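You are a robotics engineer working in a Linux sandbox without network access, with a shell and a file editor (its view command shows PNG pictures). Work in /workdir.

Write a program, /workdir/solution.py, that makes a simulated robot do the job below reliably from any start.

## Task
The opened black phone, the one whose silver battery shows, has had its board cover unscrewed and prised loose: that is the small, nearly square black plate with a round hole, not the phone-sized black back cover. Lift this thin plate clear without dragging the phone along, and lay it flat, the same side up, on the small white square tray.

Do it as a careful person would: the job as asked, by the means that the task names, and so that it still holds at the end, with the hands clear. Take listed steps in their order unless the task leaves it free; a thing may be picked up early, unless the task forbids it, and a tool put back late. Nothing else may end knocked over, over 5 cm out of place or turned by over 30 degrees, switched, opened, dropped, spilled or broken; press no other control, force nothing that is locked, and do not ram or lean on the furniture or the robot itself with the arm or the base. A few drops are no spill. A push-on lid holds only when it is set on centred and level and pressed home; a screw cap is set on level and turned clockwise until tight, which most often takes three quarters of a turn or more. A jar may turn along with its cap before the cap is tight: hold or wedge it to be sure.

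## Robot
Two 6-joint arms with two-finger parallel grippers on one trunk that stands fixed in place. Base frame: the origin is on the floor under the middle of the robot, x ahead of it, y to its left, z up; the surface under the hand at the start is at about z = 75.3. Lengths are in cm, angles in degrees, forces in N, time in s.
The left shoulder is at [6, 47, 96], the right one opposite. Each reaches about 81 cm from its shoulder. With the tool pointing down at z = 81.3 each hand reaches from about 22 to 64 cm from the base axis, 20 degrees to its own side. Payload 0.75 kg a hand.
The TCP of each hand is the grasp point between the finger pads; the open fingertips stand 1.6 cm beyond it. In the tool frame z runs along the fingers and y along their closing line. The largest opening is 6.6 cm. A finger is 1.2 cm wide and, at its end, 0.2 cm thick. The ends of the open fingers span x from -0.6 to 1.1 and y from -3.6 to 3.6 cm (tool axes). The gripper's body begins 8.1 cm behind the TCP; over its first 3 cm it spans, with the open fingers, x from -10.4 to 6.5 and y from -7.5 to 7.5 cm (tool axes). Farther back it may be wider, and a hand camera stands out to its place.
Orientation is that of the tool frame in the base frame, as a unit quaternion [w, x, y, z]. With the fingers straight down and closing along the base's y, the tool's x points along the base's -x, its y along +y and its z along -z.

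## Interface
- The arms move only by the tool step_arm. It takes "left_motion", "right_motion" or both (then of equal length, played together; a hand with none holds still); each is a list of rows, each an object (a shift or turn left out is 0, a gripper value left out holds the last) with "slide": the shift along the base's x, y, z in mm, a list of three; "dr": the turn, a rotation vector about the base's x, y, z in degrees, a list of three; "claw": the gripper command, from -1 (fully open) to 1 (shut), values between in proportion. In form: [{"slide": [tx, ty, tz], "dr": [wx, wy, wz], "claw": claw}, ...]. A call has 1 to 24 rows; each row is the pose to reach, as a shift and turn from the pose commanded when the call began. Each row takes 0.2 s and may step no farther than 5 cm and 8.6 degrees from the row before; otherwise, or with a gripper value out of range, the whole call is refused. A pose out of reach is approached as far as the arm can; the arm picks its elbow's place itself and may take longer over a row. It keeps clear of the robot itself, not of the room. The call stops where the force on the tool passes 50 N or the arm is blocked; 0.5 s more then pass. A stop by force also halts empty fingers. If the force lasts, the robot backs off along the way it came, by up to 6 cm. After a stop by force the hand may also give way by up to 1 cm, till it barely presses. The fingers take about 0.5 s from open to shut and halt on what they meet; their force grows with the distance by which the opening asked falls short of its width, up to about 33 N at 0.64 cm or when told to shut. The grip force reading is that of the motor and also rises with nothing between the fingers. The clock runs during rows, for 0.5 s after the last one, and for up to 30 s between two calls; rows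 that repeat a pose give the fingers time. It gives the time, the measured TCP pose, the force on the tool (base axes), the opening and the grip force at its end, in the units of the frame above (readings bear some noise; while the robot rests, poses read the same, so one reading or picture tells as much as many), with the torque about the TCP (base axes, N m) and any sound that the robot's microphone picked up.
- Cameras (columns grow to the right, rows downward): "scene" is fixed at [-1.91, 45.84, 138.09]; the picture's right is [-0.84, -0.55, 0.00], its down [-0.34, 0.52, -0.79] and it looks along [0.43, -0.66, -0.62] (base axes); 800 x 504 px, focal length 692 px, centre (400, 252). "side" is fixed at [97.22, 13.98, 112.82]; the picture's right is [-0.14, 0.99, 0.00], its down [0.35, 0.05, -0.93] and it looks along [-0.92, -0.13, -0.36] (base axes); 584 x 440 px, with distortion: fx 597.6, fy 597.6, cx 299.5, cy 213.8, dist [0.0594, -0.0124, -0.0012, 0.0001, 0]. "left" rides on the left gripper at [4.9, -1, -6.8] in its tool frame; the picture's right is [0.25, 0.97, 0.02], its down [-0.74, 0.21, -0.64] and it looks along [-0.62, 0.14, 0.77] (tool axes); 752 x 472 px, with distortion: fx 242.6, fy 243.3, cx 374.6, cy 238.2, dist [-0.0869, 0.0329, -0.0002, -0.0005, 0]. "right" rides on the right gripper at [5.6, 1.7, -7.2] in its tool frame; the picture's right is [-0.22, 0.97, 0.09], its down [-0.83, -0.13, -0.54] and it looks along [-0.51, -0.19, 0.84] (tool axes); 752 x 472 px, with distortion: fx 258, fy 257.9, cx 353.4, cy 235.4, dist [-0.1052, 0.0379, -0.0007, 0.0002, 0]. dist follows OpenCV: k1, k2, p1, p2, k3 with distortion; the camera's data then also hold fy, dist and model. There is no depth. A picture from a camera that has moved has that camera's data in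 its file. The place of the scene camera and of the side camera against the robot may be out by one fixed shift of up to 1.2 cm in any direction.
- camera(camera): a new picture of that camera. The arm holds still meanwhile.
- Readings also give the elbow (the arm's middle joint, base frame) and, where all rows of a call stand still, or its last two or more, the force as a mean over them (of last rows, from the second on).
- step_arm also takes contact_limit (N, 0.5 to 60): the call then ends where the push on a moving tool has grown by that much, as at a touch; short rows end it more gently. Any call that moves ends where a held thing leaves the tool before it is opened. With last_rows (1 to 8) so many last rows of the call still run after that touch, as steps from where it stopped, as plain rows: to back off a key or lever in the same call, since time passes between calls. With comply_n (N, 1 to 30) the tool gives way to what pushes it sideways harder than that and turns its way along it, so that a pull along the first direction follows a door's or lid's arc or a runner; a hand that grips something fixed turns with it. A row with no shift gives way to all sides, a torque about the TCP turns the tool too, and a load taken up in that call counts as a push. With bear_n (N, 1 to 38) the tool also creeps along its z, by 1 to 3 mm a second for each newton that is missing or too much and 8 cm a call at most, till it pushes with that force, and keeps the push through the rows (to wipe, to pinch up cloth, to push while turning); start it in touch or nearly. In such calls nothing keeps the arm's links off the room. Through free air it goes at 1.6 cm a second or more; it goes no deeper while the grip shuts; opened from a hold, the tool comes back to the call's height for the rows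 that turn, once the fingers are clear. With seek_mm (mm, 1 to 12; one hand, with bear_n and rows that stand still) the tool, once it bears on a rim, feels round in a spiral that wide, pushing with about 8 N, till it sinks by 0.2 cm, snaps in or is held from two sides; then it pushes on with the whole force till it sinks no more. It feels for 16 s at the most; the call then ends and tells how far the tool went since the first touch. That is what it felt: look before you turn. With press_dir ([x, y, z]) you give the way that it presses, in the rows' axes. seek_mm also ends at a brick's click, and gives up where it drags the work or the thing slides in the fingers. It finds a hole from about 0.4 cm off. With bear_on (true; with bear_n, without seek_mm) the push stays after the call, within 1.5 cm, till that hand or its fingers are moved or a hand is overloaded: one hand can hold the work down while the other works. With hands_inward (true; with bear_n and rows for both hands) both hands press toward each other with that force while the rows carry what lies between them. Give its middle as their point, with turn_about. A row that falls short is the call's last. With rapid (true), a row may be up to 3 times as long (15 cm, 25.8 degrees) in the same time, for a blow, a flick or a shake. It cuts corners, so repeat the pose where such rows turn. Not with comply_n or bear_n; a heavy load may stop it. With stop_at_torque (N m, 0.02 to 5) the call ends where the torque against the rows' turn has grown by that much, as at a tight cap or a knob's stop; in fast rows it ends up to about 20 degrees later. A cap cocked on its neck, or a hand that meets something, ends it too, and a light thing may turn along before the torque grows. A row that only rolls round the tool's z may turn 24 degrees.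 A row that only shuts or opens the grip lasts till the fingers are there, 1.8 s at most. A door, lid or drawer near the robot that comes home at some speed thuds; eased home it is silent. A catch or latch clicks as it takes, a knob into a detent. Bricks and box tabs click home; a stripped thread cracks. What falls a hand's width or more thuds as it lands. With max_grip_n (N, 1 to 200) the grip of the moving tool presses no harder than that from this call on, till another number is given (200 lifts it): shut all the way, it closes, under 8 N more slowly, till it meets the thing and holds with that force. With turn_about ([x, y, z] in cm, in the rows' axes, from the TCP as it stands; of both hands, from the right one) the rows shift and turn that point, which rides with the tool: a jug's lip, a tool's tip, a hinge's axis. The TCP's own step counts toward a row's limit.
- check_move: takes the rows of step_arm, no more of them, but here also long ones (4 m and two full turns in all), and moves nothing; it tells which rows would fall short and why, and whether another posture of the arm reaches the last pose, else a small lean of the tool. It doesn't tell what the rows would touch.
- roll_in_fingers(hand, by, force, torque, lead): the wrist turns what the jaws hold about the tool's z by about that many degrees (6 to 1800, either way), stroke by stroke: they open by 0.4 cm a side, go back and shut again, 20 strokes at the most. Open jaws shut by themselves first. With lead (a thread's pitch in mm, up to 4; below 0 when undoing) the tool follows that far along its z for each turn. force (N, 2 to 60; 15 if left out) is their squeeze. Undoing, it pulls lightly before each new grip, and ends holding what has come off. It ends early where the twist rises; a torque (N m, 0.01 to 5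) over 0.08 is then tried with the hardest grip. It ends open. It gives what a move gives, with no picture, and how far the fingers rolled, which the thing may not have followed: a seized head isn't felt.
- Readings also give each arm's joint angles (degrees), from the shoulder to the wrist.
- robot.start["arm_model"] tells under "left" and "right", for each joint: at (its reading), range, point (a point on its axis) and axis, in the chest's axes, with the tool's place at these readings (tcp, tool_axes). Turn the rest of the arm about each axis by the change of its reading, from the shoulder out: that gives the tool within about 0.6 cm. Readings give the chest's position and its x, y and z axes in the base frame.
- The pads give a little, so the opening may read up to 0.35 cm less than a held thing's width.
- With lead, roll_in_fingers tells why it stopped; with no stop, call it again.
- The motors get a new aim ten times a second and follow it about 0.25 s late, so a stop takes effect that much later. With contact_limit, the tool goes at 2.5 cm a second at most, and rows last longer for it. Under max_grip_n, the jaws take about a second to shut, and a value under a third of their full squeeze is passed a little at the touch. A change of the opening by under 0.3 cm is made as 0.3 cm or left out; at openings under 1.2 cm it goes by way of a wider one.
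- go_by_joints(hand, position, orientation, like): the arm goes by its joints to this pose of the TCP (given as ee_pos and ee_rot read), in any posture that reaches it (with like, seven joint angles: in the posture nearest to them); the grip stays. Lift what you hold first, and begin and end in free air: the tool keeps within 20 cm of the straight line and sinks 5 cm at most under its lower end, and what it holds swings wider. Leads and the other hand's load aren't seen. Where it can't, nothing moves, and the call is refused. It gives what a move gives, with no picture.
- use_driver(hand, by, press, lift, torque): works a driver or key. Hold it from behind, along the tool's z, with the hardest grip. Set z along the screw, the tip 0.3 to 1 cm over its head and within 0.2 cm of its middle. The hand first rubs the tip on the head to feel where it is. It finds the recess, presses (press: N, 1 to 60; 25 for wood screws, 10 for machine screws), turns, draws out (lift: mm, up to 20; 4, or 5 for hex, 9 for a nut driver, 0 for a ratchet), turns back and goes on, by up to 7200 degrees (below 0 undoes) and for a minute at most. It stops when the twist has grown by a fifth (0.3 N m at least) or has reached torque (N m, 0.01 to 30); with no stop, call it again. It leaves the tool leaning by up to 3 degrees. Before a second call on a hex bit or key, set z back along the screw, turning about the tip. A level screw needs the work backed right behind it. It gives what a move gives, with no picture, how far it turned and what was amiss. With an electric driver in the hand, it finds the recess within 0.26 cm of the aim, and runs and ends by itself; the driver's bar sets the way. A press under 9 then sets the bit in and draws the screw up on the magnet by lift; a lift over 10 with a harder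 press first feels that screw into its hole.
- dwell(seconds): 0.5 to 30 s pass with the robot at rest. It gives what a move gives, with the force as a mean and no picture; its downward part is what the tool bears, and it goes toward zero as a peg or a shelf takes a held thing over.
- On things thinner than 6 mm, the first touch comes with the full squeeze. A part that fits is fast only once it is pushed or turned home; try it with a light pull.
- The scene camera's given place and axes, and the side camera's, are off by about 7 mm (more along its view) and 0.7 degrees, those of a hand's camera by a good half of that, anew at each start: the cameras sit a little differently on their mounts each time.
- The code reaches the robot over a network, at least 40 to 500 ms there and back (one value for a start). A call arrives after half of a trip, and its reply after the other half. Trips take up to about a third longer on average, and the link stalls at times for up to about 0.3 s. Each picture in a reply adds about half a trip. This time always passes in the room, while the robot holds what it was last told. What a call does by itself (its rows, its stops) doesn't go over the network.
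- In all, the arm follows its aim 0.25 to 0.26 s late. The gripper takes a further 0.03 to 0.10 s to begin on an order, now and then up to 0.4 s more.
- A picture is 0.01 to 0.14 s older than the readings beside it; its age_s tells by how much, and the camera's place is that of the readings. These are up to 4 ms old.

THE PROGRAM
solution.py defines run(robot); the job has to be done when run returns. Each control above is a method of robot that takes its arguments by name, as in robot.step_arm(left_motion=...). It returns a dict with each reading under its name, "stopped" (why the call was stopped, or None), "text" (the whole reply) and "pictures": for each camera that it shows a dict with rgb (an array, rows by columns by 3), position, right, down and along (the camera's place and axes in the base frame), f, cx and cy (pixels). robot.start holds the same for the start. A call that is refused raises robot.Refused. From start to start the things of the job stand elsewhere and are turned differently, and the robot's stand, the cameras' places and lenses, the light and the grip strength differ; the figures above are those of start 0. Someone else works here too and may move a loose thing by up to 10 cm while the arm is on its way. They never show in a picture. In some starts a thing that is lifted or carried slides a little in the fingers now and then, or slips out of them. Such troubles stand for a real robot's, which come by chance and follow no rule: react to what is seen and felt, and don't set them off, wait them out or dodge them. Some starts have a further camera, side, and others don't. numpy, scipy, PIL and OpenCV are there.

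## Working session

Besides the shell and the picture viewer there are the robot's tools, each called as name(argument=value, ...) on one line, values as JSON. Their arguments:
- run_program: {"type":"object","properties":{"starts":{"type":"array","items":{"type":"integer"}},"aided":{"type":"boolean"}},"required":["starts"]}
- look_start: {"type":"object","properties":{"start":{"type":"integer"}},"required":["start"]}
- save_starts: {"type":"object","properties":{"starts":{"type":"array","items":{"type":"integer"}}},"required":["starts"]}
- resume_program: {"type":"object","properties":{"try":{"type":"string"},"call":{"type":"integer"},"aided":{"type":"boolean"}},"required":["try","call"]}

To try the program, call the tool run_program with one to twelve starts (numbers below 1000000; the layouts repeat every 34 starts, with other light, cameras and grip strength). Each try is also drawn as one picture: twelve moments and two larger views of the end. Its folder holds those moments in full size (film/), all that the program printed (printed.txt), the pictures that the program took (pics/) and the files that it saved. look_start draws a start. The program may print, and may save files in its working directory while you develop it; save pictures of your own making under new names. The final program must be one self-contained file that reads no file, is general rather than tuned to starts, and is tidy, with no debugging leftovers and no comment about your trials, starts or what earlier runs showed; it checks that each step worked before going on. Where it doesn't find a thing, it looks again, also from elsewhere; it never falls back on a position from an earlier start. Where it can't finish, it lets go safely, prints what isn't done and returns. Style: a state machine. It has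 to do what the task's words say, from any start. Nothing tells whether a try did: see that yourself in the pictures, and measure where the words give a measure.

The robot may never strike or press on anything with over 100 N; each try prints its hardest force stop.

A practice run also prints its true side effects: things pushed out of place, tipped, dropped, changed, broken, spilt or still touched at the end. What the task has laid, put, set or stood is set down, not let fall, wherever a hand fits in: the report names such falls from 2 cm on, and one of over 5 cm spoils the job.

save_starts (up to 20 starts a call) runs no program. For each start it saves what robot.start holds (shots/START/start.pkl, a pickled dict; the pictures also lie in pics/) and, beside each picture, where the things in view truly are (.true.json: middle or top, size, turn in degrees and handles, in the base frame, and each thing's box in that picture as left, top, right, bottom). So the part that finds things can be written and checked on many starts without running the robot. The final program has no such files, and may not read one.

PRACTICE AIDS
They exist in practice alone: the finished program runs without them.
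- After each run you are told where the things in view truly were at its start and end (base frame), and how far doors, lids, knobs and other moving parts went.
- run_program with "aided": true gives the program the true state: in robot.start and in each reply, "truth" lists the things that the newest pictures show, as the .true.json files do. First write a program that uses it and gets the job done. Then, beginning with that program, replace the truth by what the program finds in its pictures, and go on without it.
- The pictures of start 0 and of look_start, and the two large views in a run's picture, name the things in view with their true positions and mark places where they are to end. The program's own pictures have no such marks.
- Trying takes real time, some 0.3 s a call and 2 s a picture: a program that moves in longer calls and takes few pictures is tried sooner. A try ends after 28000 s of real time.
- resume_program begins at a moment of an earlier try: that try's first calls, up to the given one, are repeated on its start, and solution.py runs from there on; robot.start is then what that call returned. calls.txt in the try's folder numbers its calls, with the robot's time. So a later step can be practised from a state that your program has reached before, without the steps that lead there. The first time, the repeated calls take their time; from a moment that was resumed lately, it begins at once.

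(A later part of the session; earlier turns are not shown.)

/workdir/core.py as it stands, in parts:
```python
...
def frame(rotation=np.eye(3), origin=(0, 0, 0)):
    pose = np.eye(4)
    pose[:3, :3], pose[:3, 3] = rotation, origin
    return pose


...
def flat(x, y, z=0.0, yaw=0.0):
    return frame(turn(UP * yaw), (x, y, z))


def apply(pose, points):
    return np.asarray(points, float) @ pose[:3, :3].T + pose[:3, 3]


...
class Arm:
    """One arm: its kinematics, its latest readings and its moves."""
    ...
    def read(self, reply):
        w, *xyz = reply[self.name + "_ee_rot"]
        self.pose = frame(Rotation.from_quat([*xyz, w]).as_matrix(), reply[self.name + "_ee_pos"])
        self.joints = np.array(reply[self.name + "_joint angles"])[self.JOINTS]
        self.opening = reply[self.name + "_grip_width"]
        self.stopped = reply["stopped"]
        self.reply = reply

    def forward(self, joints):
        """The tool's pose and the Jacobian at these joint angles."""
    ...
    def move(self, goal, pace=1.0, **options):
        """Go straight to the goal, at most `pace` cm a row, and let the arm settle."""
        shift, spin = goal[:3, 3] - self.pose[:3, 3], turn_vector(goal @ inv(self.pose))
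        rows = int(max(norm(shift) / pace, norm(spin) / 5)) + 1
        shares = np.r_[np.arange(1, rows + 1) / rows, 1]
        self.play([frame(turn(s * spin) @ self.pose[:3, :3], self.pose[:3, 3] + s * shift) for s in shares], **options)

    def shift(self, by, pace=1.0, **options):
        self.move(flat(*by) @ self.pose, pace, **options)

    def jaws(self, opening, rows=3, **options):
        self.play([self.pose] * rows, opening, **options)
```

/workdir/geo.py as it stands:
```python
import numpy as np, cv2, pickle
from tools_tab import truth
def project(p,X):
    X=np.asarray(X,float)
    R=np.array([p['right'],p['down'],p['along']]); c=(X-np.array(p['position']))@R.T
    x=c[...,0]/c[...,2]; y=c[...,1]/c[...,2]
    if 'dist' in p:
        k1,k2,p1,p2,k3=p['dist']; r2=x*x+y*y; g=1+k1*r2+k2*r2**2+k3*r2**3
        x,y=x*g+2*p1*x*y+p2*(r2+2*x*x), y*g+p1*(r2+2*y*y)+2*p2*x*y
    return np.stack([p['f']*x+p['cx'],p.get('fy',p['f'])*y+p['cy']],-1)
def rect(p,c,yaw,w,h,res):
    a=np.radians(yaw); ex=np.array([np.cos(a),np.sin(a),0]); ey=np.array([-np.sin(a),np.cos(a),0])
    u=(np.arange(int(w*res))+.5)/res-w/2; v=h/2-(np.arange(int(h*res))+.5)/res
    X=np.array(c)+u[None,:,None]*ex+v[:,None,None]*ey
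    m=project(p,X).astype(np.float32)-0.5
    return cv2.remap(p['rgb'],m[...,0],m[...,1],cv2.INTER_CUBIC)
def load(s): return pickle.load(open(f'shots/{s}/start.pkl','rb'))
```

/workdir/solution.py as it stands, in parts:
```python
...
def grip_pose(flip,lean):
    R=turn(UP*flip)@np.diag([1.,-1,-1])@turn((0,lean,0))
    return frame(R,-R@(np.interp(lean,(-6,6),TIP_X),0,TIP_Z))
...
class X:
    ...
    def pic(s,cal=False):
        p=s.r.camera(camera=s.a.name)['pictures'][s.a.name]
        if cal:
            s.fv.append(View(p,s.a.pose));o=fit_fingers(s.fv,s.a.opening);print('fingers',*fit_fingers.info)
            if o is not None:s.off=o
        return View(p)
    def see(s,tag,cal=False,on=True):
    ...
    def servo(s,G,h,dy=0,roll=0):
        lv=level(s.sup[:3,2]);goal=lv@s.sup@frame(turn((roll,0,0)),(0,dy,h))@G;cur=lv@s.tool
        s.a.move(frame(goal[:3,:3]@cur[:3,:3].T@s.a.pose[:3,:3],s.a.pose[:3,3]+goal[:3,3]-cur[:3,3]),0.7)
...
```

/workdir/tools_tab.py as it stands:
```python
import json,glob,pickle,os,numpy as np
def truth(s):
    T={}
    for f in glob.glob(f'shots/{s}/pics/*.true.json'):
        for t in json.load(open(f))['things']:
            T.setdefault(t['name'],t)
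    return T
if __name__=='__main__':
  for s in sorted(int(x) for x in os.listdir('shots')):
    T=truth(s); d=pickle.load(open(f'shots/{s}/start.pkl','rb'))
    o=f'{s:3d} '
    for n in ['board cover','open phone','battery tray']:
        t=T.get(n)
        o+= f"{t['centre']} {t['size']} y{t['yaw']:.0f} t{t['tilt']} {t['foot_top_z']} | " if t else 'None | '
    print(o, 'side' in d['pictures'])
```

run_program(starts=[0,17], aided=true)

```text
start 0: the program ran to its end; ended at 50 s after 41 calls; force stops 0; side effects: board cover is still touched; picture: runs/005_start0/film.png
truly, at the start (base frame, cm): board cover middle [38.5, 6.4, 76.1], turned 88.0 degrees; battery tray middle [42.5, -6.8, 75.4], turned 11.0 degrees; open phone middle [42.8, 5.7, 75.6], turned 88.0 degrees; phone battery middle [44.0, 5.7, 75.9], turned 88.0 degrees; speaker cover middle [49.3, 5.4, 75.9], turned 88.0 degrees; wrist strap middle [63.1, -15.9, 76.2], its own corners [[70.3, -17.5, 76.1], [70.4, -15.5, 76.1], [70.4, -15.5, 75.9], [70.3, -17.5, 75.9]], 54% lying open; wrist strap middle [64.3, -13.8, 76.0], its own corners [[70.4, -16.8, 75.6], [71.1, -14.7, 75.6], [71.0, -14.7, 75.5], [70.4, -16.8, 75.5]], 61% lying open; key tag middle [65.0, -16.7, 75.5], turned to -0.3 degrees (shut -85.0, open 85.0); screw dish middle [56.1, 7.5, 76.1], turned 110.0 degrees; phone middle [54.4, -39.2, 79.3], turned 165.0 degrees; phone middle [55.4, -39.2, 79.4], turned 165.0 degrees; phone middle [56.3, -38.8, 79.3], turned 162.0 degrees; phone middle [57.3, -38.9, 79.4], turned 156.0 degrees; phone frame middle [58.2, -38.5, 79.4], turned 156.0 degrees; phone middle [59.2, -38.0, 79.0], turned 162.0 degrees; back cover middle [66.8, -4.1, 75.8], turned -143.0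 degrees
truly, at the end (base frame, cm): board cover middle [38.4, 5.6, 77.6], turned 87.0 degrees; battery tray middle [42.5, -6.8, 75.4], turned 11.0 degrees; open phone middle [43.1, 5.5, 75.6], turned 89.0 degrees; phone battery middle [44.3, 5.5, 75.9], turned 89.0 degrees; speaker cover screw middle [49.1, 7.0, 75.9], turned 89.0 degrees; speaker cover middle [49.6, 5.4, 75.9], turned 89.0 degrees; speaker cover screw middle [50.2, 8.2, 75.9], turned 89.0 degrees; board cover screw middle [55.3, 6.7, 76.0], turned 110.0 degrees; board cover screw middle [55.6, 6.0, 76.0], turned 110.0 degrees; board cover screw middle [55.8, 7.8, 76.0], turned 110.0 degrees; board cover screw middle [56.1, 7.0, 76.0], turned 110.0 degrees; screw dish middle [56.1, 7.5, 76.1], turned 110.0 degrees; board cover screw middle [56.4, 6.1, 76.0], turned 110.0 degrees; bottle cap middle [52.4, 55.4, 88.9], turned 96.0 degrees; back cover middle [66.8, -4.1, 75.8], turned -143.0 degrees; distilled water bottle middle [52.4, 55.4, 82.3], turned 96.0 degrees
truly, parts that move: key tag turns from -85 (shut) to 85 (open) degrees: -0.3 at the start, -0.3 to -0.3 on the way, -0.3 at the end; swabs drawer slides from 0 (shut) to 90 (open) mm: -0 at the start, -0 to -0 on the way, -0 at the end; swivel cap turns from 0 (shut) to 360 (open) degrees: 0 at the start, 0 to 0 on the way, 0 at the end; batteries drawer slides from 0 (shut) to 90 (open) mm: 0 at the start, 0 to 0 on the way, 0 at the end
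[-0.51 -6.19] F [-12. -19.   1.] w 6.6 0.0 
[ 55.   50.1  52.    6.4  68.7 145.3]
fingers [ 0.3  -0.16  0.01  0.54  0.29 -0.24] [1. 1.]
h3 t11.6 bat [ 0.02 -3.29  2.86] top [0.02 3.31 2.95] lean 13.3 | pl z0.12 [-0.  0.] n 15 lb None F [-18. -29.   1.] w 6.6 0.0 
h1.5 t16.1 bat [ 0.29 -3.14  2.01] top [0.28 2.86 1.89] lean 12.9 | pl z0.12 [-0.  0.] n 17 lb None F [5. 5. 4.] w 6.0 0.1 
h1.0 t18.3 bat [-0.06 -2.93  0.85] top [-0.06  3.07  0.76] lean 12.6 | pl z0.12 [-0. -0.] n 17 lb None F [4. 6. 4.] w 6.0 0.0 
h0.7 t20.2 bat [-0.08 -2.89  0.44] top [-0.08  3.11  0.4 ] lean 12.9 | pl z0.12 [0. 0.] n 17 lb None F [-18. -27.   3.] w 6.0 0.2 
h0.5 t22.2 bat [-0.1  -2.95  0.45] top [-0.11  3.05  0.37] lean 12.9 | pl z0.12 [-0. -0.] n 17 lb None F [-15. -22.   4.] w 6.0 0.0 
h0.4 t24.1 bat [ 0.13 -3.21  0.56] top [0.11 2.79 0.48] lean 13.0 | pl z0.12 [-0. -0.] n 17 lb None F [-19. -28.   2.] w 6.0 0.1 
[ 56.8  64.2  37.3   3.7  68.9 147.5]
down t26.1 bat [ 0.09 -3.28  0.51] top [0.08 2.72 0.42] lean 13.2 | pl z0.12 [-0.  0.] n 17 lb None F [-11. -16.   3.] w 6.0 0.0 
down t28.0 bat [ 0.03 -3.25  0.25] top [0.02 2.75 0.18] lean 13.0 | pl z0.12 [-0. -0.] n 17 lb None F [-10. -14.   4.] w 6.0 0.2 
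down t29.9 bat [ 0.11 -3.3   0.1 ] top [0.1  2.7  0.03] lean 13.3 | pl z0.12 [ 0. -0.] n 17 lb None F [-6. -9.  4.] w 6.0 0.0 
down t31.9 bat [ 0.16 -3.36 -0.04] top [ 0.16  2.64 -0.12] lean 13.4 | pl z0.12 [ 0. -0.] n 17 lb None F [-2. -2.  5.] w 6.0 0.1 
down t33.8 bat [ 0.17 -3.33 -0.08] top [ 0.17  2.67 -0.16] lean 13.5 | pl z0.12 [-0.  0.] n 17 lb None F [-12. -18.   7.] w 6.0 0.1 
shut t37.1 bat [ 0.24 -2.61 -0.09] top [ 0.19  2.6  -0.15] lean 13.8 | pl z0.12 [-0. -0.] n 16 lb None F [-8. -9.  5.] w 5.21 8.3 
up t39.1 bat [ 0.26 -2.62 -0.11] top [ 0.21  2.59 -0.18] lean 13.9 | pl z0.12 [-0. -0.] n 15 lb None F [15. 24.  1.] w 5.21 8.5 
up t41.0 bat [ 0.24 -2.6  -0.14] top [ 0.2   2.61 -0.18] lean 12.9 | pl z0.12 [ 0. -0.] n 13 lb None F [-4. -5. -1.] w 5.21 9.1 
up t43.0 bat [ 0.3  -2.61 -0.12] top [ 0.22  2.6  -0.15] lean 13.1 | pl z0.12 [-0. -0.] n 17 lb None F [-3. -3. -6.] w 5.21 8.9 
up t44.9 bat [ 0.26 -2.61 -0.15] top [ 0.18  2.6  -0.19] lean 12.8 | pl z0.12 [ 0. -0.] n 17 lb None F [-3. -5. -8.] w 5.21 8.4 
up t46.8 bat [ 0.26 -2.61 -0.08] top [ 0.18  2.6  -0.13] lean 13.0 | pl z0.12 [ 0. -0.] n 17 lb None F [-3. -4. -8.] w 5.21 8.3 
up t48.7 bat [ 0.27 -2.59 -0.12] top [ 0.2   2.62 -0.16] lean 13.1 | pl z0.12 [0. 0.] n 17 lb None F [-2. -2. -8.] w 5.21 8.4

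start 17: the program ran to its end; ended at 54 s after 41 calls; force stops 0; side effects: the hand isn't clear of board cover; picture: runs/005_start17/film.png
truly, at the start (base frame, cm): board cover middle [34.0, 14.0, 76.5], turned 91.0 degrees; battery tray middle [39.5, -16.2, 75.8], turned -169.0 degrees; phone middle [52.3, -26.6, 79.7], turned 141.0 degrees; phone middle [53.2, -27.1, 79.8], turned 141.0 degrees; phone middle [54.3, -27.0, 79.8], turned 141.0 degrees; phone middle [55.2, -27.4, 79.8], turned 141.0 degrees; phone frame middle [56.2, -27.5, 79.8], turned 141.0 degrees; phone middle [57.5, -27.3, 79.4], turned 141.0 degrees; phone middle [59.2, -27.5, 79.9], turned 141.0 degrees; phone middle [58.6, -26.8, 79.3], turned 141.0 degrees; phone screen middle [59.8, -27.5, 79.8], turned 139.0 degrees; phone middle [60.4, -28.0, 79.7], turned 141.0 degrees; phone middle [61.8, -26.7, 79.8], turned 141.0 degrees; open phone middle [38.4, 13.5, 76.0], turned 91.0 degrees; phone battery middle [39.6, 13.6, 76.3], turned 91.0 degrees; phone middle [62.6, -28.2, 79.8], turned 141.0 degrees
truly, at the end (base frame, cm): board cover middle [34.1, 13.5, 76.5], turned 90.0 degrees; battery tray middle [39.5, -16.2, 75.8], turned -169.0 degrees; open phone middle [38.9, 13.5, 76.0], turned 91.0 degrees; phone battery middle [40.1, 13.6, 76.3], turned 91.0 degrees; speaker cover screw middle [44.9, 12.4, 76.3], turned 91.0 degrees; speaker cover screw middle [44.9, 15.2, 76.3], turned 91.0 degrees; speaker cover middle [45.4, 13.6, 76.3], turned 91.0 degrees; speaker cover screw middle [45.9, 16.4, 76.3], turned 91.0 degrees; screw dish middle [53.4, 16.8, 76.5], turned 137.0 degrees; bottle cap middle [50.1, 62.2, 89.3], turned 91.0 degrees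; back cover middle [62.9, 5.1, 76.2], turned -140.0 degrees; wrist strap middle [60.9, -4.7, 76.4], its own corners [[67.2, -7.3, 76.0], [67.7, -5.2, 76.0], [67.7, -5.2, 75.9], [67.2, -7.3, 75.9]], 61% lying open; wrist strap middle [59.9, -6.9, 76.6], its own corners [[67.1, -8.0, 76.5], [67.1, -6.0, 76.5], [67.1, -6.0, 76.3], [67.1, -8.0, 76.3]], 54% lying open; distilled water bottle middle [50.1, 62.2, 82.7], turned 91.0 degrees; key tag middle [61.8, -7.5, 75.9], turned to -0.3 degrees (shut -85.0, open 85.0); orange screwdriver middle [60.9, 32.9, 76.4], turned -168.0 degrees
truly, parts that move: key tag turns from -85 (shut) to 85 (open) degrees: -0.3 at the start, -0.3 to -0.3 on the way, -0.3 at the end; batteries drawer slides from 0 (shut) to 90 (open) mm: 0 at the start, 0 to 0 on the way, 0 at the end
.] w 6.6 0.0 
[ 59.8  51.   53.   15.4  55.7 142.5]
fingers [-0.21  0.36 -0.01 -0.36 -0.25 -0.01] [1. 1.]
h3 t12.7 bat [-0.   -3.55  3.1 ] top [0.06 3.05 3.1 ] lean 27.6 | pl z0.15 [-0.6 -0.3] n 17 lb [-0.51 -6.19] F [-16. -31.   1.] w 6.6 0.1 
h1.5 t17.4 bat [ 0.24 -3.32  2.04] top [0.26 2.66 1.93] lean 27.7 | pl z0.13 [-0.5 -0.3] n 17 lb [-0.5  -6.19] F [5. 8. 5.] w 5.98 0.0 
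h1.0 t19.9 bat [-0.04 -2.94  0.85] top [-0.03  3.04  0.83] lean 26.3 | pl z0.12 [-0. -0.] n 17 lb None F [ 6. 10.  5.] w 5.98 0.0 
h0.7 t22.0 bat [ 0.07 -3.05  0.63] top [0.03 2.93 0.57] lean 26.7 | pl z0.12 [-0.  0.] n 17 lb None F [ 6. 12.  5.] w 5.98 0.1 
h0.5 t24.1 bat [-0.14 -2.92 -0.02] top [-0.15  3.06 -0.04] lean 27.2 | pl z0.12 [ 0. -0.] n 17 lb None F [15. 26.  4.] w 5.98 0.6 
h0.4 t26.1 bat [-0.17 -2.96 -0.06] top [-0.12  3.06 -0.1 ] lean 26.7 | pl z0.12 [0. 0.] n 17 lb None F [ -7. -13.   0.] w 6.02 0.4 
[ 62.4  62.6  44.   14.7  48.2 144.6]
down t28.2 bat [-0.17 -2.94 -0.05] top [-0.12  3.04 -0.1 ] lean 26.8 | pl z0.12 [ 0. -0.] n 17 lb None F [-3. -8.  3.] w 5.98 0.5 
down t30.2 bat [-0.17 -2.97 -0.05] top [-0.12  3.05 -0.09] lean 26.8 | pl z0.12 [ 0. -0.] n 17 lb None F [-3. -8.  6.] w 6.02 0.4 
down t32.3 bat [-0.16 -2.97  0.  ] top [-0.15  3.05 -0.06] lean 27.0 | pl z0.12 [-0.  0.] n 17 lb None F [ -7. -13.   5.] w 6.02 0.2 
down t34.3 bat [-0.11 -2.97  0.03] top [-0.14  3.05 -0.04] lean 27.1 | pl z0.12 [-0. -0.] n 17 lb None F [ -5. -12.   6.] w 6.02 0.4 
down t36.4 bat [-0.07 -3.01  0.05] top [-0.11  3.01 -0.06] lean 27.6 | pl z0.12 [0. 0.] n 17 lb None F [-0. -2.  6.] w 6.02 0.6 
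shut t39.8 bat [-0.07 -2.05  0.05] top [-0.12  2.61 -0.13] lean 26.2 | pl z0.12 [0. 0.] n 14 lb None F [-15. -29.   6.] w 4.66 0.1 
up t42.0 bat [-0.07 -2.05  0.03] top [-0.12  2.61 -0.15] lean 26.0 | pl z0.12 [0. 0.] n 14 lb None F [-3. -3.  2.] w 4.66 0.1 
up t44.0 bat [-0.08 -2.03  0.05] top [-0.15  2.63 -0.12] lean 25.4 | pl z0.12 [-0.  0.] n 14 lb None F [ 8. 13. -4.] w 4.66 0.0 
up t46.1 bat [-0.1  -2.04  0.07] top [ 0.3   2.64 -0.07] lean 25.5 | pl z0.12 [ 0. -0.] n 14 lb None F [ 3.  5. -5.] w 4.69 0.5 
up t48.2 bat [-0.11 -2.    0.04] top [ 0.1   2.65 -0.06] lean 24.9 | pl z0.12 [0. 0.] n 15 lb None F [-2. -4. -6.] w 4.66 0.0 
up t50.4 bat [-0.23 -1.82  0.11] top [-0.27  2.84  0.04] lean 24.1 | pl z0.12 [0. 0.] n 15 lb None F [-2. -3. -9.] w 4.66 0.1 
up t52.5 bat [-0.16 -1.88  0.94] top [-0.2   2.78  0.89] lean 24.2 | pl z0.12 [ 0. -0.] n 15 lb None F [-2. -4. -9.] w 4.66 0.0
```

```bash
cd /workdir && cat > sheet.py <<'E'
import cv2,numpy as np,sys,glob
def sheet(files,cols=2,crop=None,sc=1.0,out='v/r.png',gamma=.7):
    ims=[]
    for f in files:
        im=cv2.resize(cv2.imread(f),(752,472))
        if crop: im=im[crop[1]:crop[3],crop[0]:crop[2]]
        im=cv2.resize(im,None,fx=sc,fy=sc,interpolation=cv2.INTER_CUBIC if sc>1 else cv2.INTER_AREA);im=((im/255)**gamma*255).astype(np.uint8)
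        cv2.putText(im,f.split('/')[1]+' '+f.split('/')[-1][:-4],(4,14),0,.45,(0,255,255),1);ims.append(im)
    while len(ims)%cols: ims.append(0*ims[0])
    cv2.imwrite(out,np.vstack([np.hstack(ims[i:i+cols]) for i in range(0,len(ims),cols)]))
def pics(run,cam='right'): return sorted(glob.glob(f'runs/{run}/pics/*_{cam}.png'))
E
python3 -c "
from sheet import *
a=pics('005_start0');b=pics('005_start17')
sheet([a[12],a[19],b[12],b[13]],crop=(110,40,560,310),sc=1.5)"
```

```text
(no output)
```

View /workdir/v/r.png

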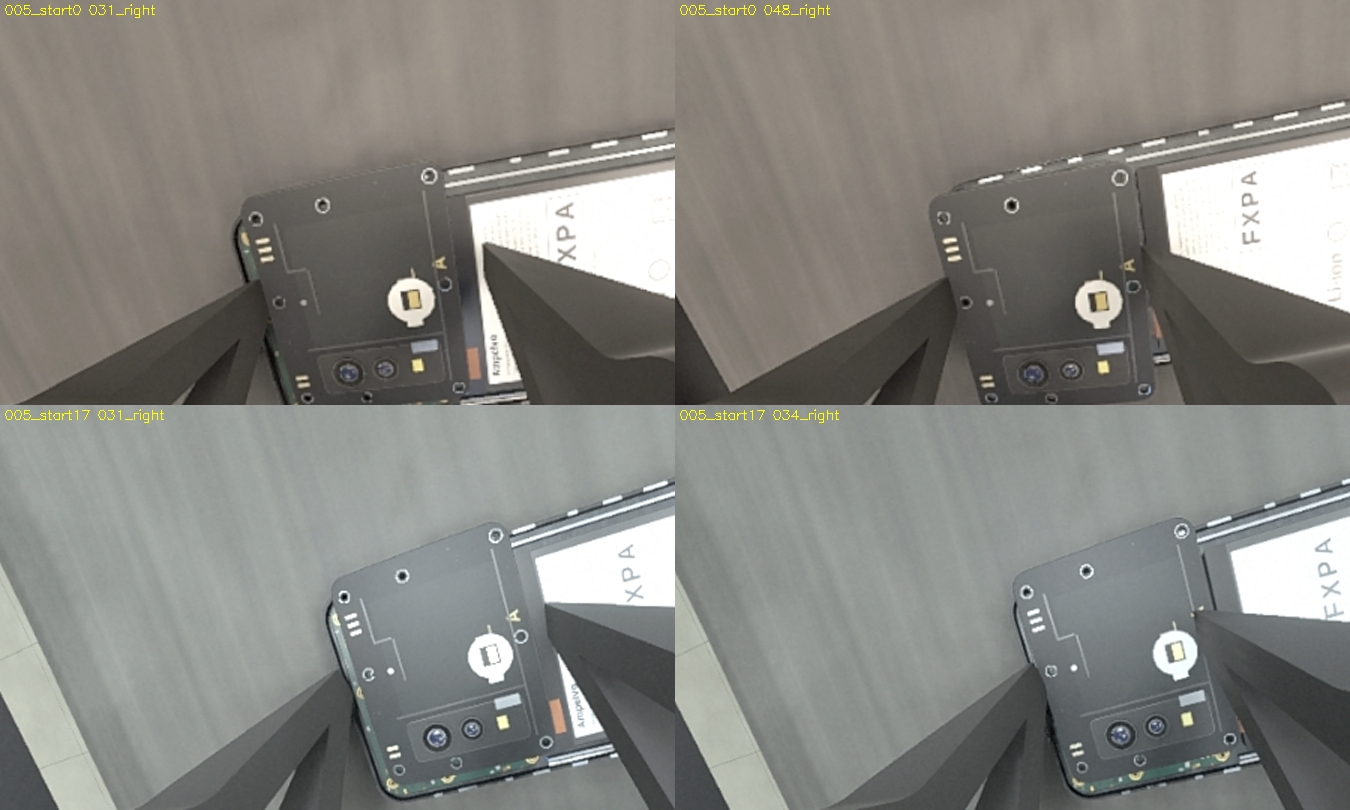

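```bash
cd /workdir && cat >> exp_head.txt <<'E'
import builtins
def print(*a):
    with open('log.txt','a') as f: builtins.print(*a,file=f)
def setup(robot,minlean=0,lim=58.7):
    T={t['name']:t for t in robot.start['truth']}
    c=T['board cover'];P=flat(*c['centre'],c['yaw'])
    L=Arm(robot,'left');L.move(frame(L.pose[:3,:3],(32,47,105)),3)
    x=X(robot,'right');a=x.a;x.plate=P
    for lean in range(minlean,45):
        G=grip_pose(0,lean)
        if norm(apply(P@G,(0,0,-20))-a.shoulder)<lim:break
    print('lean',lean)
    a.move(P@flat(-12,0,7)@G,2.5);x.pic(True)
    a.move(P@flat(-4,0,6)@G,2.5);x.see('hover',True);print(a.joints)
    return x,a,G
def touch(x,G,z0,dy,roll,n=4):
    for h in (1.2,.7,.5): x.servo(G,z0+h,dy,roll);x.see(f'h{h}')
    x.a.shift((0,0,z0-x.tips[:,2].min()));x.see('down')
    for i in range(n-1):
        x.a.shift((0,0,-.3));x.see('down')
E
cp exp_head.txt solution.py; cat >> solution.py <<'E'
def run(robot):
    x,a,G=setup(robot)
    a.jaws(6.0)
    G2=flat(-5.5,0)@G
    for roll in (3,-2):
        print('TABLE roll',roll);touch(x,G2,-.7,0,roll);a.shift((0,0,4.5));x.see('up')
    for dy,roll in ((.15,-3),(-.22,-3),(0,2)):
        print('PHONE',dy,roll);x.servo(G,2.2,dy,roll);x.see('h');touch(x,G,0,dy,roll);a.shift((0,0,4));x.see('up')
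E
```

```text
(no output)
```

run_program(starts=[0,17,15,7], aided=true)

```text
start 0: the program ran to its end; ended at 106 s after 92 calls; force stops 0; side effects: the hand isn't clear of board cover; picture: runs/006_start0/film.png
truly, at the start (base frame, cm): board cover middle [38.5, 6.4, 76.1], turned 88.0 degrees; battery tray middle [42.5, -6.8, 75.4], turned 11.0 degrees; open phone middle [42.8, 5.7, 75.6], turned 88.0 degrees; phone battery middle [44.0, 5.7, 75.9], turned 88.0 degrees; speaker cover middle [49.3, 5.4, 75.9], turned 88.0 degrees; wrist strap middle [63.1, -15.9, 76.2], its own corners [[70.3, -17.5, 76.1], [70.4, -15.5, 76.1], [70.4, -15.5, 75.9], [70.3, -17.5, 75.9]], 54% lying open; wrist strap middle [64.3, -13.8, 76.0], its own corners [[70.4, -16.8, 75.6], [71.1, -14.7, 75.6], [71.0, -14.7, 75.5], [70.4, -16.8, 75.5]], 61% lying open; key tag middle [65.0, -16.7, 75.5], turned to -0.3 degrees (shut -85.0, open 85.0); screw dish middle [56.1, 7.5, 76.1], turned 110.0 degrees; phone middle [54.4, -39.2, 79.3], turned 165.0 degrees; phone middle [55.4, -39.2, 79.4], turned 165.0 degrees; phone middle [56.3, -38.8, 79.3], turned 162.0 degrees; phone middle [57.3, -38.9, 79.4], turned 156.0 degrees; phone frame middle [58.2, -38.5, 79.4], turned 156.0 degrees; phone middle [59.2, -38.0, 79.0], turned 162.0 degrees; back cover middle [66.8, -4.1, 75.8], turned -143.0 degrees
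truly, at the end (base frame, cm): board cover middle [37.7, 5.4, 76.0], turned 89.0 degrees; battery tray middle [42.5, -6.8, 75.4], turned 11.0 degrees; open phone middle [42.2, 4.9, 75.6], turned 90.0 degrees; phone battery middle [43.4, 4.9, 75.9], turned 90.0 degrees; speaker cover screw middle [48.2, 3.7, 75.9], turned 90.0 degrees; speaker cover screw middle [48.2, 6.5, 75.9], turned 90.0 degrees; speaker cover middle [48.7, 4.9, 75.9], turned 90.0 degrees; speaker cover screw middle [49.3, 7.7, 75.9], turned 90.0 degrees; screw dish middle [56.1, 7.5, 76.1], turned 110.0 degrees; bottle cap middle [52.4, 55.4, 88.9], turned 96.0 degrees; back cover middle [66.8, -4.1, 75.8], turned -143.0 degrees; distilled water bottle middle [52.4, 55.4, 82.3], turned 96.0 degrees; wrist strap middle [64.3, -13.8, 76.0], its own corners [[70.4, -16.8, 75.6], [71.1, -14.7, 75.6], [71.0, -14.7, 75.5], [70.4, -16.8, 75.5]], 61% lying open; wrist strap middle [63.1, -15.9, 76.2], its own corners [[70.3, -17.5, 76.1], [70.4, -15.5, 76.1], [70.4, -15.5, 75.9], [70.3, -17.5, 75.9]], 54% lying open; swivel cap middle [70.5, 13.6, 76.1], turned to 0.0 degrees (shut 0.0, open 360.0); swabs drawer middle [32.9, 76.1, 87.5], slid to -0.0 (shut 0.0, open 9.0)
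truly, parts that move: key tag turns from -85 (shut) to 85 (open) degrees: -0.3 at the start, -0.3 to -0.3 on the way, -0.3 at the end; swabs drawer slides from 0 (shut) to 90 (open) mm: -0 at the start, -0 to -0 on the way, -0 at the end; batteries drawer slides from 0 (shut) to 90 (open) mm: 0 at the start, 0 to 0 on the way, 0 at the end; cameras drawer slides from 0 (shut) to 90 (open) mm: 0 at the start, 0 to 0 on the way, 0 at the end; chain link turns from -85 (shut) to 85 (open) degrees: 0.1 at the start, 0.1 to 0.1 on the way, 0.1 at the end; chain link turns from -85 (shut) to 85 (open) degrees: 0 at the start, 0 to 0 on the way, 0 at the end; swivel cap turns from 0 (shut) to 360 (open) degrees: 0 at the start, 0 to 0 on the way, 0 at the end

start 17: the program ran to its end; ended at 114 s after 92 calls; force stops 0; side effects: phone battery is still touched; picture: runs/006_start17/film.png
truly, at the start (base frame, cm): board cover middle [34.0, 14.0, 76.5], turned 91.0 degrees; battery tray middle [39.5, -16.2, 75.8], turned -169.0 degrees; phone middle [52.3, -26.6, 79.7], turned 141.0 degrees; phone middle [53.2, -27.1, 79.8], turned 141.0 degrees; phone middle [54.3, -27.0, 79.8], turned 141.0 degrees; phone middle [55.2, -27.4, 79.8], turned 141.0 degrees; phone frame middle [56.2, -27.5, 79.8], turned 141.0 degrees; phone middle [57.5, -27.3, 79.4], turned 141.0 degrees; phone middle [59.2, -27.5, 79.9], turned 141.0 degrees; phone middle [58.6, -26.8, 79.3], turned 141.0 degrees; phone screen middle [59.8, -27.5, 79.8], turned 139.0 degrees; phone middle [60.4, -28.0, 79.7], turned 141.0 degrees; phone middle [61.8, -26.7, 79.8], turned 141.0 degrees; open phone middle [38.4, 13.5, 76.0], turned 91.0 degrees; phone battery middle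 [39.6, 13.6, 76.3], turned 91.0 degrees; phone middle [62.6, -28.2, 79.8], turned 141.0 degrees
truly, at the end (base frame, cm): board cover middle [33.2, 12.7, 76.5], turned 93.0 degrees; battery tray middle [39.5, -16.2, 75.8], turned -169.0 degrees; open phone middle [37.5, 12.4, 76.0], turned 93.0 degrees; phone battery middle [38.7, 12.5, 76.3], turned 93.0 degrees; speaker cover screw middle [43.4, 14.3, 76.3], turned 93.0 degrees; speaker cover middle [44.0, 12.8, 76.3], turned 93.0 degrees; speaker cover screw middle [44.4, 15.6, 76.3], turned 93.0 degrees; screw dish middle [53.4, 16.8, 76.5], turned 137.0 degrees; bottle cap middle [50.1, 62.2, 89.3], turned 91.0 degrees; back cover middle [62.9, 5.1, 76.2], turned -140.0 degrees; wrist strap middle [60.9, -4.7, 76.4], its own corners [[67.2, -7.3, 76.0], [67.7, -5.2, 76.0], [67.7, -5.2, 75.9], [67.2, -7.3, 75.9]], 61% lying open; wrist strap middle [59.9, -6.9, 76.6], its own corners [[67.1, -8.0, 76.5], [67.1, -6.0, 76.5], [67.1, -6.0, 76.3], [67.1, -8.0, 76.3]], 54% lying open; distilled water bottle middle [50.1, 62.2, 82.7], turned 91.0 degrees; key tag middle [61.8, -7.5, 75.9], turned to -0.3 degrees (shut -85.0, open 85.0); orange screwdriver middle [60.9, 32.9, 76.4], turned -168.0 degrees; long brush middle [65.3, 29.6, 76.3], turned 10.0 degrees
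truly, parts that move: key tag turns from -85 (shut) to 85 (open) degrees: -0.3 at the start, -0.3 to -0.3 on the way, -0.3 at the end

start 15: the program crashed; ended at 14 s after 6 calls; force stops 0; side effects: none; picture: runs/006_start15/film.png
truly, at the start (base frame, cm): board cover middle [34.9, 3.6, 76.3], turned 89.0 degrees; battery tray middle [36.3, -17.9, 75.6], turned -69.0 degrees; open phone middle [39.2, 3.0, 75.8], turned 89.0 degrees; phone battery middle [40.4, 3.0, 76.1], turned 89.0 degrees; speaker cover middle [45.7, 2.8, 76.1], turned 89.0 degrees; phone middle [58.2, -31.0, 79.5], turned 105.0 degrees; phone middle [58.5, -31.9, 79.6], turned 105.0 degrees; phone middle [59.2, -32.7, 79.6], turned 105.0 degrees; phone middle [59.5, -33.6, 79.6], turned 104.0 degrees; phone frame middle [60.2, -34.3, 79.7], turned 105.0 degrees; phone middle [61.1, -35.1, 79.2], turned 105.0 degrees; phone middle [62.0, -36.5, 79.7], turned 103.0 degrees; phone middle [62.1, -35.6, 79.1], turned 105.0 degrees; phone middle [62.5, -37.6, 79.5], turned 105.0 degrees; glitter phone middle [65.3, -42.5, 83.9], turned 121.0 degrees; phone middle [63.7, -39.3, 79.6], turned 105.0 degrees
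truly, at the end (base frame, cm): board cover middle [34.9, 3.6, 76.3], turned 89.0 degrees; battery tray middle [36.3, -17.9, 75.6], turned -69.0 degrees; open phone middle [39.2, 3.0, 75.8], turned 89.0 degrees; phone battery middle [40.4, 3.0, 76.1], turned 89.0 degrees; speaker cover screw middle [45.2, 1.7, 76.1], turned 89.0 degrees; speaker cover middle [45.7, 2.8, 76.1], turned 89.0 degrees; speaker cover screw middle [45.2, 4.5, 76.1], turned 89.0 degrees; bottle cap middle [47.4, 54.1, 89.1], turned 94.0 degrees; screw dish middle [56.1, 9.1, 76.2], turned 130.0 degrees; distilled water bottle middle [47.4, 54.1, 82.5], turned 94.0 degrees; back cover middle [63.3, -6.4, 76.0], turned -142.0 degrees; wrist strap middle [61.0, -16.1, 76.3], its own corners [[67.2, -19.0, 75.9], [67.8, -16.9, 75.8], [67.8, -16.9, 75.7], [67.2, -19.0, 75.7]], 61% lying open; wrist strap middle [59.9, -18.3, 76.4], its own corners [[67.1, -19.7, 76.3], [67.1, -17.7, 76.3], [67.1, -17.7, 76.1], [67.1, -19.7, 76.2]], 54% lying open; swabs drawer middle [28.0, 73.1, 87.7], slid to 0.0 (shut 0.0, open 9.0); batteries drawer middle [39.6, 72.9, 87.7], slid to 0.0 (shut 0.0, open 9.0); cameras drawer middle [28.0, 73.1, 82.5], slid to 0.0 (shut 0.0, open 9.0)
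truly, parts that move: swabs drawer slides from 0 (shut) to 90 (open) mm: 0 at the start, 0 to 0 on the way, 0 at the end; batteries drawer slides from 0 (shut) to 90 (open) mm: 0 at the start, 0 to 0 on the way, 0 at the end; key tag turns from -85 (shut) to 85 (open) degrees: -0.3 at the start, -0.3 to -0.3 on the way, -0.3 at the end; cameras drawer slides from 0 (shut) to 90 (open) mm: 0 at the start, 0 to 0 on the way, 0 at the end; boards drawer slides from 0 (shut) to 90 (open) mm: 0 at the start, 0 to 0 on the way, 0 at the end
Traceback (most recent call last):
  File "solution.py", line 58, in run
    print('TABLE roll',roll);touch(x,G2,-.7,0,roll);a.shift((0,0,4.5));x.see('up')
                             ~~~~~^^^^^^^^^^^^^^^^^
  File "solution.py", line 49, in touch
    for h in (1.2,.7,.5): x.servo(G,z0+h,dy,roll);x.see(f'h{h}')
                          ~~~~~~~^^^^^^^^^^^^^^^^
  File "solution.py", line 31, in servo
    lv=level(s.sup[:3,2]);goal=lv@s.sup@frame(turn((roll,0,0)),(0,dy,h))@G;cur=lv@s.tool
             ^^^^^
AttributeError: 'X' object has no attribute 'sup'

start 7: the program ran to its end; ended at 80 s after 92 calls; force stops 0; side effects: the hand isn't clear of board cover; picture: runs/006_start7/film.png
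truly, at the start (base frame, cm): board cover middle [33.7, 16.8, 76.0], turned 96.0 degrees; battery tray middle [46.3, -16.2, 75.4], turned 159.0 degrees; open phone middle [38.0, 16.7, 75.5], turned 96.0 degrees; phone battery middle [39.2, 16.9, 75.8], turned 96.0 degrees; speaker cover middle [44.4, 17.5, 75.9], turned 96.0 degrees; screw dish middle [51.2, 17.4, 76.0], turned 63.0 degrees; phone middle [56.0, -21.0, 79.2], turned 155.0 degrees; phone middle [57.0, -21.4, 79.3], turned 155.0 degrees; phone middle [58.0, -21.2, 79.3], turned 155.0 degrees; phone middle [58.9, -21.5, 79.3], turned 155.0 degrees; phone frame middle [59.9, -21.5, 79.4], turned 155.0 degrees; back cover middle [63.2, 10.6, 75.7], turned -135.0 degrees; wrist strap middle [61.3, -1.6, 76.1], its own corners [[68.6, -2.0, 76.0], [68.4, 0.0, 76.0], [68.4, 0.0, 75.9], [68.6, -2.0, 75.9]], 54% lying open; wrist strap middle [62.1, 0.7, 76.0], its own corners [[68.7, -1.3, 75.6], [69.0, 0.8, 75.6], [69.0, 0.8, 75.4], [68.7, -1.3, 75.4]], 61% lying open; phone middle [61.1, -21.2, 78.9], turned 155.0 degrees; phone middle [62.2, -20.7, 78.8], turned 155.0 degrees
truly, at the end (base frame, cm): board cover middle [33.1, 16.0, 76.0], turned 98.0 degrees; battery tray middle [46.3, -16.2, 75.4], turned 159.0 degrees; open phone middle [37.4, 16.1, 75.5], turned 98.0 degrees; phone battery middle [38.6, 16.2, 75.8], turned 98.0 degrees; speaker cover screw middle [43.5, 15.7, 75.8], turned 98.0 degrees; speaker cover screw middle [43.2, 18.4, 75.8], turned 98.0 degrees; speaker cover middle [43.9, 16.9, 75.9], turned 98.0 degrees; speaker cover screw middle [44.1, 19.8, 75.8], turned 98.0 degrees; screw dish middle [51.2, 17.4, 76.0], turned 63.0 degrees; bottle cap middle [45.1, 66.3, 88.8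], turned 96.0 degrees; back cover middle [63.2, 10.6, 75.7], turned -135.0 degrees; wrist strap middle [62.1, 0.7, 76.0], its own corners [[68.7, -1.3, 75.6], [69.0, 0.8, 75.6], [69.0, 0.8, 75.4], [68.7, -1.3, 75.4]], 61% lying open; wrist strap middle [61.3, -1.6, 76.1], its own corners [[68.6, -2.0, 76.0], [68.4, 0.0, 76.0], [68.4, 0.0, 75.9], [68.6, -2.0, 75.9]], 54% lying open; distilled water bottle middle [45.1, 66.3, 82.2], turned 96.0 degrees; swivel cap middle [65.6, 25.5, 76.0], turned to 0.0 degrees (shut 0.0, open 360.0); key tag middle [63.3, -2.1, 75.5], turned to -0.3 degrees (shut -85.0, open 85.0)
truly, parts that move: key tag turns from -85 (shut) to 85 (open) degrees: -0.3 at the start, -0.3 to -0.3 on the way, -0.3 at the end; swivel cap turns from 0 (shut) to 360 (open) degrees: 0 at the start, 0 to 0 on the way, 0 at the end
```

```bash
cd /workdir && cat runs/006_start15/log.txt; cat > short.py <<'E'
import re,sys
L=open(f'runs/{sys.argv[1]}/log.txt').read().split('\n')
for i,l in enumerate(L):
    if len(sys.argv)>2 and (l.startswith('h') and not l.startswith('h0.5')): continue
    l=re.sub(r'\| pl.*? n ','n',l);l=re.sub(r' t[\d.]+ bat','',l);l=re.sub(r' lb (None|\[.*?\])','',l);l=re.sub(r' w .*','',l);print(re.sub(r' +',' ',l).replace('[ ','[').replace('. ',' ').replace('.]',']').replace(' top ',''))
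E
for s in 0 7; do python3 short.py 006_start$s 1; done; python3 short.py 006_start17 1 | awk '!/^h/' | cut -c1-48
```

```text
lean 0
fingers [-0.14  0.14 -0.44 -0.18 -0.01 -0.19] [1. 1.]
fingers [-0.14  0.14 -0.44 -0.25 -0.02 -0.25] [1. 1.]
hover NO PLATE
[ 58.   47.   59.4  -0.3  73.9 149.1]
TABLE roll 3
lean 13
fingers [0.3 -0.16 0.01 0.44 0.32 -0.31] [1 1]
fingers [0.3 -0.16 0.01 0.49 0.34 -0.3 ] [1 1]
[54.3 48.3 58.7 7.9 62.4 143.3]
TABLE roll 3
h0.5 [-5.67 -2.91 -0.87][-5.65 3.04 -0.5 ] lean 12.8 n14 F [11 14 5]
down [-5.67 -2.91 -0.89][-5.65 3.04 -0.51] lean 12.9 n14 F [10 14 4]
down [-5.67 -2.91 -0.89][-5.65 3.04 -0.51] lean 12.8 n14 F [10 13 6]
down [-5.67 -2.9 -0.87][-5.64 3.01 -0.52] lean 12.8 n14 F [8 12 9]
down [-5.66 -2.91 -0.83][-5.61 2.99 -0.48] lean 12.9 n14 F [5 7 10]
up [-6.34 -2.48 0.58][-6.32 3.5 1.08] lean 11.2 n12 F [0 -0 -9]
TABLE roll -2
h0.5 [-5.33 -3.12 0.79][-5.3 2.87 0.5 ] lean 13.7 n14 F [6 6 0]
down [-5.14 -3.33 0.38][-5.09 2.66 0.05] lean 14.4 n15 F [4 3 4]
down [-5.15 -3.33 0.09][-5.11 2.66 -0.26] lean 14.5 n15 F [4 5 5]
down [-5.16 -3.3 -0.14][-5.11 2.69 -0.48] lean 14.5 n14 F [4 4 4]
down [-5.19 -3.3 -0.52][-5.14 2.69 -0.77] lean 14.3 n15 F [3 4 6]
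up [-5.98 -2.71 0.99][-5.97 3.29 0.93] lean 12.2 n13 F [-0 -0 -9]
PHONE 0.15 -3
h0.5 [-0.05 -2.87 0.38][-0.02 3.12 0.05] lean 13.0 n17 F [6 9 3]
down [-0.05 -2.87 0.36][-0.02 3.12 0.01] lean 13.2 n17 F [7 10 2]
down [0.04 -2.94 0.35][0.07 3.05 0 ] lean 13.3 n17 F [4 7 3]
down [0.09 -2.97 0.29][0.11 3.04 -0.05] lean 13.5 n17 F [2 2 6]
down [0.09 -2.97 0.29][0.11 3.03 -0.08] lean 13.4 n17 F [-4 -7 9]
up [-0.47 -2.66 0.59][-0.32 3.34 0.39] lean 10.9 n17 F [-3 -3 -8]
PHONE -0.22 -3
h0.5 [-0.05 -3.38 1.35][-0.01 2.61 1.01] lean 13.4 n17 F [-9 -14 0]
down [-0 -3.37 0.88][0.04 2.62 0.5 ] lean 13.6 n17 F [-13 -21 4]
down [-0.04 -3.4 0.63][0.02 2.59 0.26] lean 16.1 n17 F [-15 -23 5]
down [0.12 -3.49 0.57][0.17 2.49 0.18] lean 14.1 n16 F [-6 -8 4]
down [0.1 -3.49 0.23][0.15 2.51 0.05] lean 13.3 n16 F [-6 -10 6]
up [-0.23 -3.29 1.52][-0.22 2.7 1.16] lean 10.9 n17 F [-3 -4 -7]
PHONE 0 2
h0.5 [-0.02 -3.06 0.44][-0.02 2.94 0.63] lean 13.0 n17 F [3 7 5]
down [-0.12 -3 0.02][-0.11 2.99 0.23] lean 13.1 n17 F [-5 -8 6]
down [-0.05 -3.04 0.04][-0.05 2.93 0.21] lean 13.2 n17 F [-2 -1 9]
down [-0.08 -3.08 0.08][-0.07 2.89 0.22] lean 13.6 n15 F [3 4 9]
down [-0.08 -3.1 0.01][-0.07 2.86 0.17] lean 13.4 n16 F [-18 -24 12]
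up NO PLATE

lean 38
fingers [-0.18 -0.16 -0.07 0.16 0.14 -0.26] [1 1]
fingers [-0.18 -0.16 -0.07 0.13 0.19 -0.28] [1 1]
[57.8 51.3 60.9 34.3 41.9 121.6]
TABLE roll 3
h0.5 [-5.45 -3.02 -0.32][-5.44 2.97 0.07] lean 37.9 n14 F [2 4 4]
down [-5.54 -2.98 -0.73][-5.52 3 -0.34] lean 37.7 n13 F [-2 -2 6]
down [-5.52 -3.01 -0.75][-5.49 2.91 -0.37] lean 38.0 n13 F [2 2 9]
down [-5.53 -3 -0.75][-5.51 2.9 -0.36] lean 37.9 n13 F [-3 -8 13]
down [-5.54 -3.03 -0.77][-5.51 2.81 -0.39] lean 38.3 n13 F [-4 -9 15]
up [-6.17 -2.64 -0.17][-6.14 3.34 0.36] lean 35.9 n13 F [12 20 -12]
TABLE roll -2
h0.5 [-5.34 -2.95 0.68][-5.34 3.05 0.45] lean 38.2 n15 F [-7 -11 -1]
down [-4.91 -3.19 1.02][-4.92 2.8 0.72] lean 39.3 n15 F [-2 -5 4]
down [-4.9 -3.19 0.86][-4.91 2.81 0.56] lean 39.4 n15 F [-6 -11 7]
down [-4.94 -3.17 0.5 ][-4.94 2.82 0.19] lean 39.4 n15 F [-7 -9 7]
down [-4.96 -3.13 0.09][-4.98 2.86 -0.2 ] lean 39.2 n15 F [-10 -16 8]
up [-5.36 -2.94 1.82][-5.36 3.06 1.63] lean 37.9 n14 F [10 13 -9]
PHONE 0.15 -3
h0.5 [-0.08 -2.99 0.68][-0.07 3 0.34] lean 38.1 n17 F [4 7 3]
down [-0.13 -3.02 0.53][-0.09 2.97 0.22] lean 37.9 n17 F [3 4 5]
down [-0.2 -2.93 0.31][-0.16 3.06 -0.01] lean 38.1 n17 F [-2 -4 8]
down [-0.2 -2.93 0.26][-0.17 3.05 -0.05] lean 38.3 n17 F [-11 -20 11]
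down [-0.18 -2.93 0.26][-0.15 3.06 -0.06] lean 38.5 n17 F [-3 -7 9]
up NO PLATE
PHONE -0.22 -3
h0.5 [0.15 -3.36 1.77][0.17 2.63 1.44] lean 39.0 n17 F [-9 -16 2]
down [0.31 -3.48 1.21][0.35 2.51 0.84] lean 38.8 n16 F [-14 -23 6]
down [0.43 -3.56 1.09][0.47 2.43 0.71] lean 39.4 n16 F [-6 -12 5]
down [0.51 -3.63 1.11][0.54 2.35 0.71] lean 39.5 n16 F [1 2 5]
down [0.52 -3.67 0.97][0.56 2.31 0.56] lean 39.5 n16 F [2 2 5]
up [-0.04 -3.24 1.81][-0.01 2.75 1.54] lean 38.0 n17 F [13 25 -9]
PHONE 0 2
h0.5 [-0.1 -2.86 -0.02][-0.14 3.13 0.29] lean 37.5 n17 F [-16 -26 6]
down [-0.1 -2.86 -0.02][-0.14 3.13 0.29] lean 37.5 n17 F [-16 -26 6]
down [-0.1 -2.88 -0.02][-0.16 3.1 0.25] lean 37.8 n17 F [-15 -26 7]
down [-0.08 -2.86 -0.04][-0.13 3.13 0.26] lean 37.8 n17 F [-9 -17 9]
down [-0.11 -2.87 -0.05][-0.16 3.11 0.23] lean 38.2 n17 F [-12 -22 12]
up NO PLATE

lean 27
fingers [-0.21 0.36 -0.01 -0.35 -0.21 -0 ] [1 1]
fingers [-0.21 0.36 -0.01 -0.35 -0.42 0 ] [1 1]
[59.1 49.2 59.1 18.4 49.4 138.9]
TABLE roll 3
down [-5.7 -3.14 -0.59][-5.7 2.83 -0.25] lean 26
down [-5.72 -3.17 -0.79][-5.69 2.8 -0.47] lean 2
down [-5.71 -3.16 -0.8 ][-5.68 2.78 -0.48] lean 
down [-5.69 -3.17 -0.79][-5.67 2.74 -0.46] lean 
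up [-6.42 -2.67 -0.25][-6.4 3.29 0.22] lean 24.5
TABLE roll -2
down [-5.2 -3.06 0.42][-5.22 2.91 0.1 ] lean 27.
down [-5.14 -3.1 0.4 ][-5.15 2.87 0.07] lean 28.
down [-5.09 -3.12 0.44][-5.11 2.85 0.1 ] lean 28
down [-5.03 -3.16 0.45][-5.04 2.81 0.1 ] lean 28
up [-5.7 -2.76 1.86][-5.72 3.21 1.64] lean 26.5 
PHONE 0.15 -3
down [0.09 -2.91 0.38][0.08 3.07 0.09] lean 27.3
down [0.19 -2.9 0.42][0.18 3.07 0.12] lean 27.5 
down [0.19 -2.99 0.38][0.17 2.98 0.06] lean 27.7
down [0.21 -2.98 0.29][0.19 2.99 -0.05] lean 27.
up NO PLATE
PHONE -0.22 -3
down [-0.12 -3.24 0.52][-0.09 2.73 0.26] lean 27
down [-0.05 -3.28 0.58][-0.03 2.69 0.22] lean 27
down [-0.02 -3.26 0.59][-0 2.71 0.22] lean 27.1 
down [0.12 -3.4 0.65][0.15 2.57 0.26] lean 27.7 
up [-0.36 -3.08 2.36][-0.36 2.89 2.07] lean 26.4
PHONE 0 2
down [0.1 -3.06 0.01][0.1 2.92 0.18] lean 27.3 n
down [0.06 -3.11 -0.03][0.07 2.87 0.1 ] lean 27.
down [0.04 -3.08 -0.06][0.05 2.89 0.06] lean 27.
down [0.05 -3.07 -0.11][0.05 2.91 0.03] lean 27.
up NO PLATE
```

```bash
cd /workdir && head -c 1500 runs/004_start17/calls.txt | tail -c 700; echo; sed -n 60,62p runs/004_start17/calls.txt | cut -c1-400; cat > t_j.py <<'E'
from core import *
from geo import load
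import pickle,re
np.set_printoptions(precision=2,suppress=True,linewidth=200)
class R: start=load(17)
a=Arm(R,'right');J=pickle.load(open('runs/004_start17/J.pkl','rb'))
Q=np.array([np.array(re.findall(r'\[([^\]]*)\]',l)[2].split(),float) for l in open('runs/004_start17/printed.txt') if l[0]=='J'])
C=np.array([j[1] for j in J]);P=np.array([a.forward(c)[0][:3,3] for c in C]);Ji=np.degrees(inv(a.forward(C[0])[1]))
e=(Q-C)[:,2];print('raw',e.std(),Ji[2])
for g in (.05,.1,.2):
  best=[]
  for ph in itertools.product(np.arange(0,g,g/10),repeat=3):
    d=np.round((P+ph)/g)*g-(P+ph);best.append(((e-d@Ji[2,:3]).std(),ph))
  print(g,min(best))
tau=np.array([j[3] for j in J])
E
python3 t_j.py
```

```text
46 66.6 s step_arm
47 68.1 s step_arm
48 69.7 s step_arm
49 70.1 s camera
50 71.7 s step_arm
51 73.3 s step_arm
52 74.8 s step_arm
53 75.1 s camera
54 76.7 s step_arm
55 78.2 s step_arm
56 79.8 s step_arm
57 80.2 s camera
58 81.8 s step_arm
59 83.3 s step_arm
60 84.8 s step_arm
61 85.2 s camera
62 86.8 s step_arm
63 88.4 s step_arm
64 89.8 s step_arm
65 90.2 s camera
66 91.8 s step_arm
67 93.3 s step_arm
68 94.8 s step_arm
69 95.2 s camera
70 97.0 s step_arm
71 98.5 s step_arm
72 99.9 s step_arm
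73 100.4 s camera
74 102.0 s step_arm
75 103.5 s step_arm
76 105.0 s step_arm
77 105.5 s camera
78 107.2 s step_arm
79 108.8 s step_arm
80 110.3 s step_arm
81 110.7 s camera
82 112.3 s step_arm
83 11
60 84.8 s step_arm
61 85.2 s camera
62 86.8 s step_arm
raw 0.28463601525404036 [ -3.47  -6.22  -0.46 112.34 -59.96 -35.53]
0.05 (np.float64(0.27509936595605655), (np.float64(0.04), np.float64(0.005), np.float64(0.0)))
0.1 (np.float64(0.30768916274138575), (np.float64(0.01), np.float64(0.02), np.float64(0.07)))
0.2 (np.float64(0.4213762701249976), (np.float64(0.06), np.float64(0.14), np.float64(0.08)))
```

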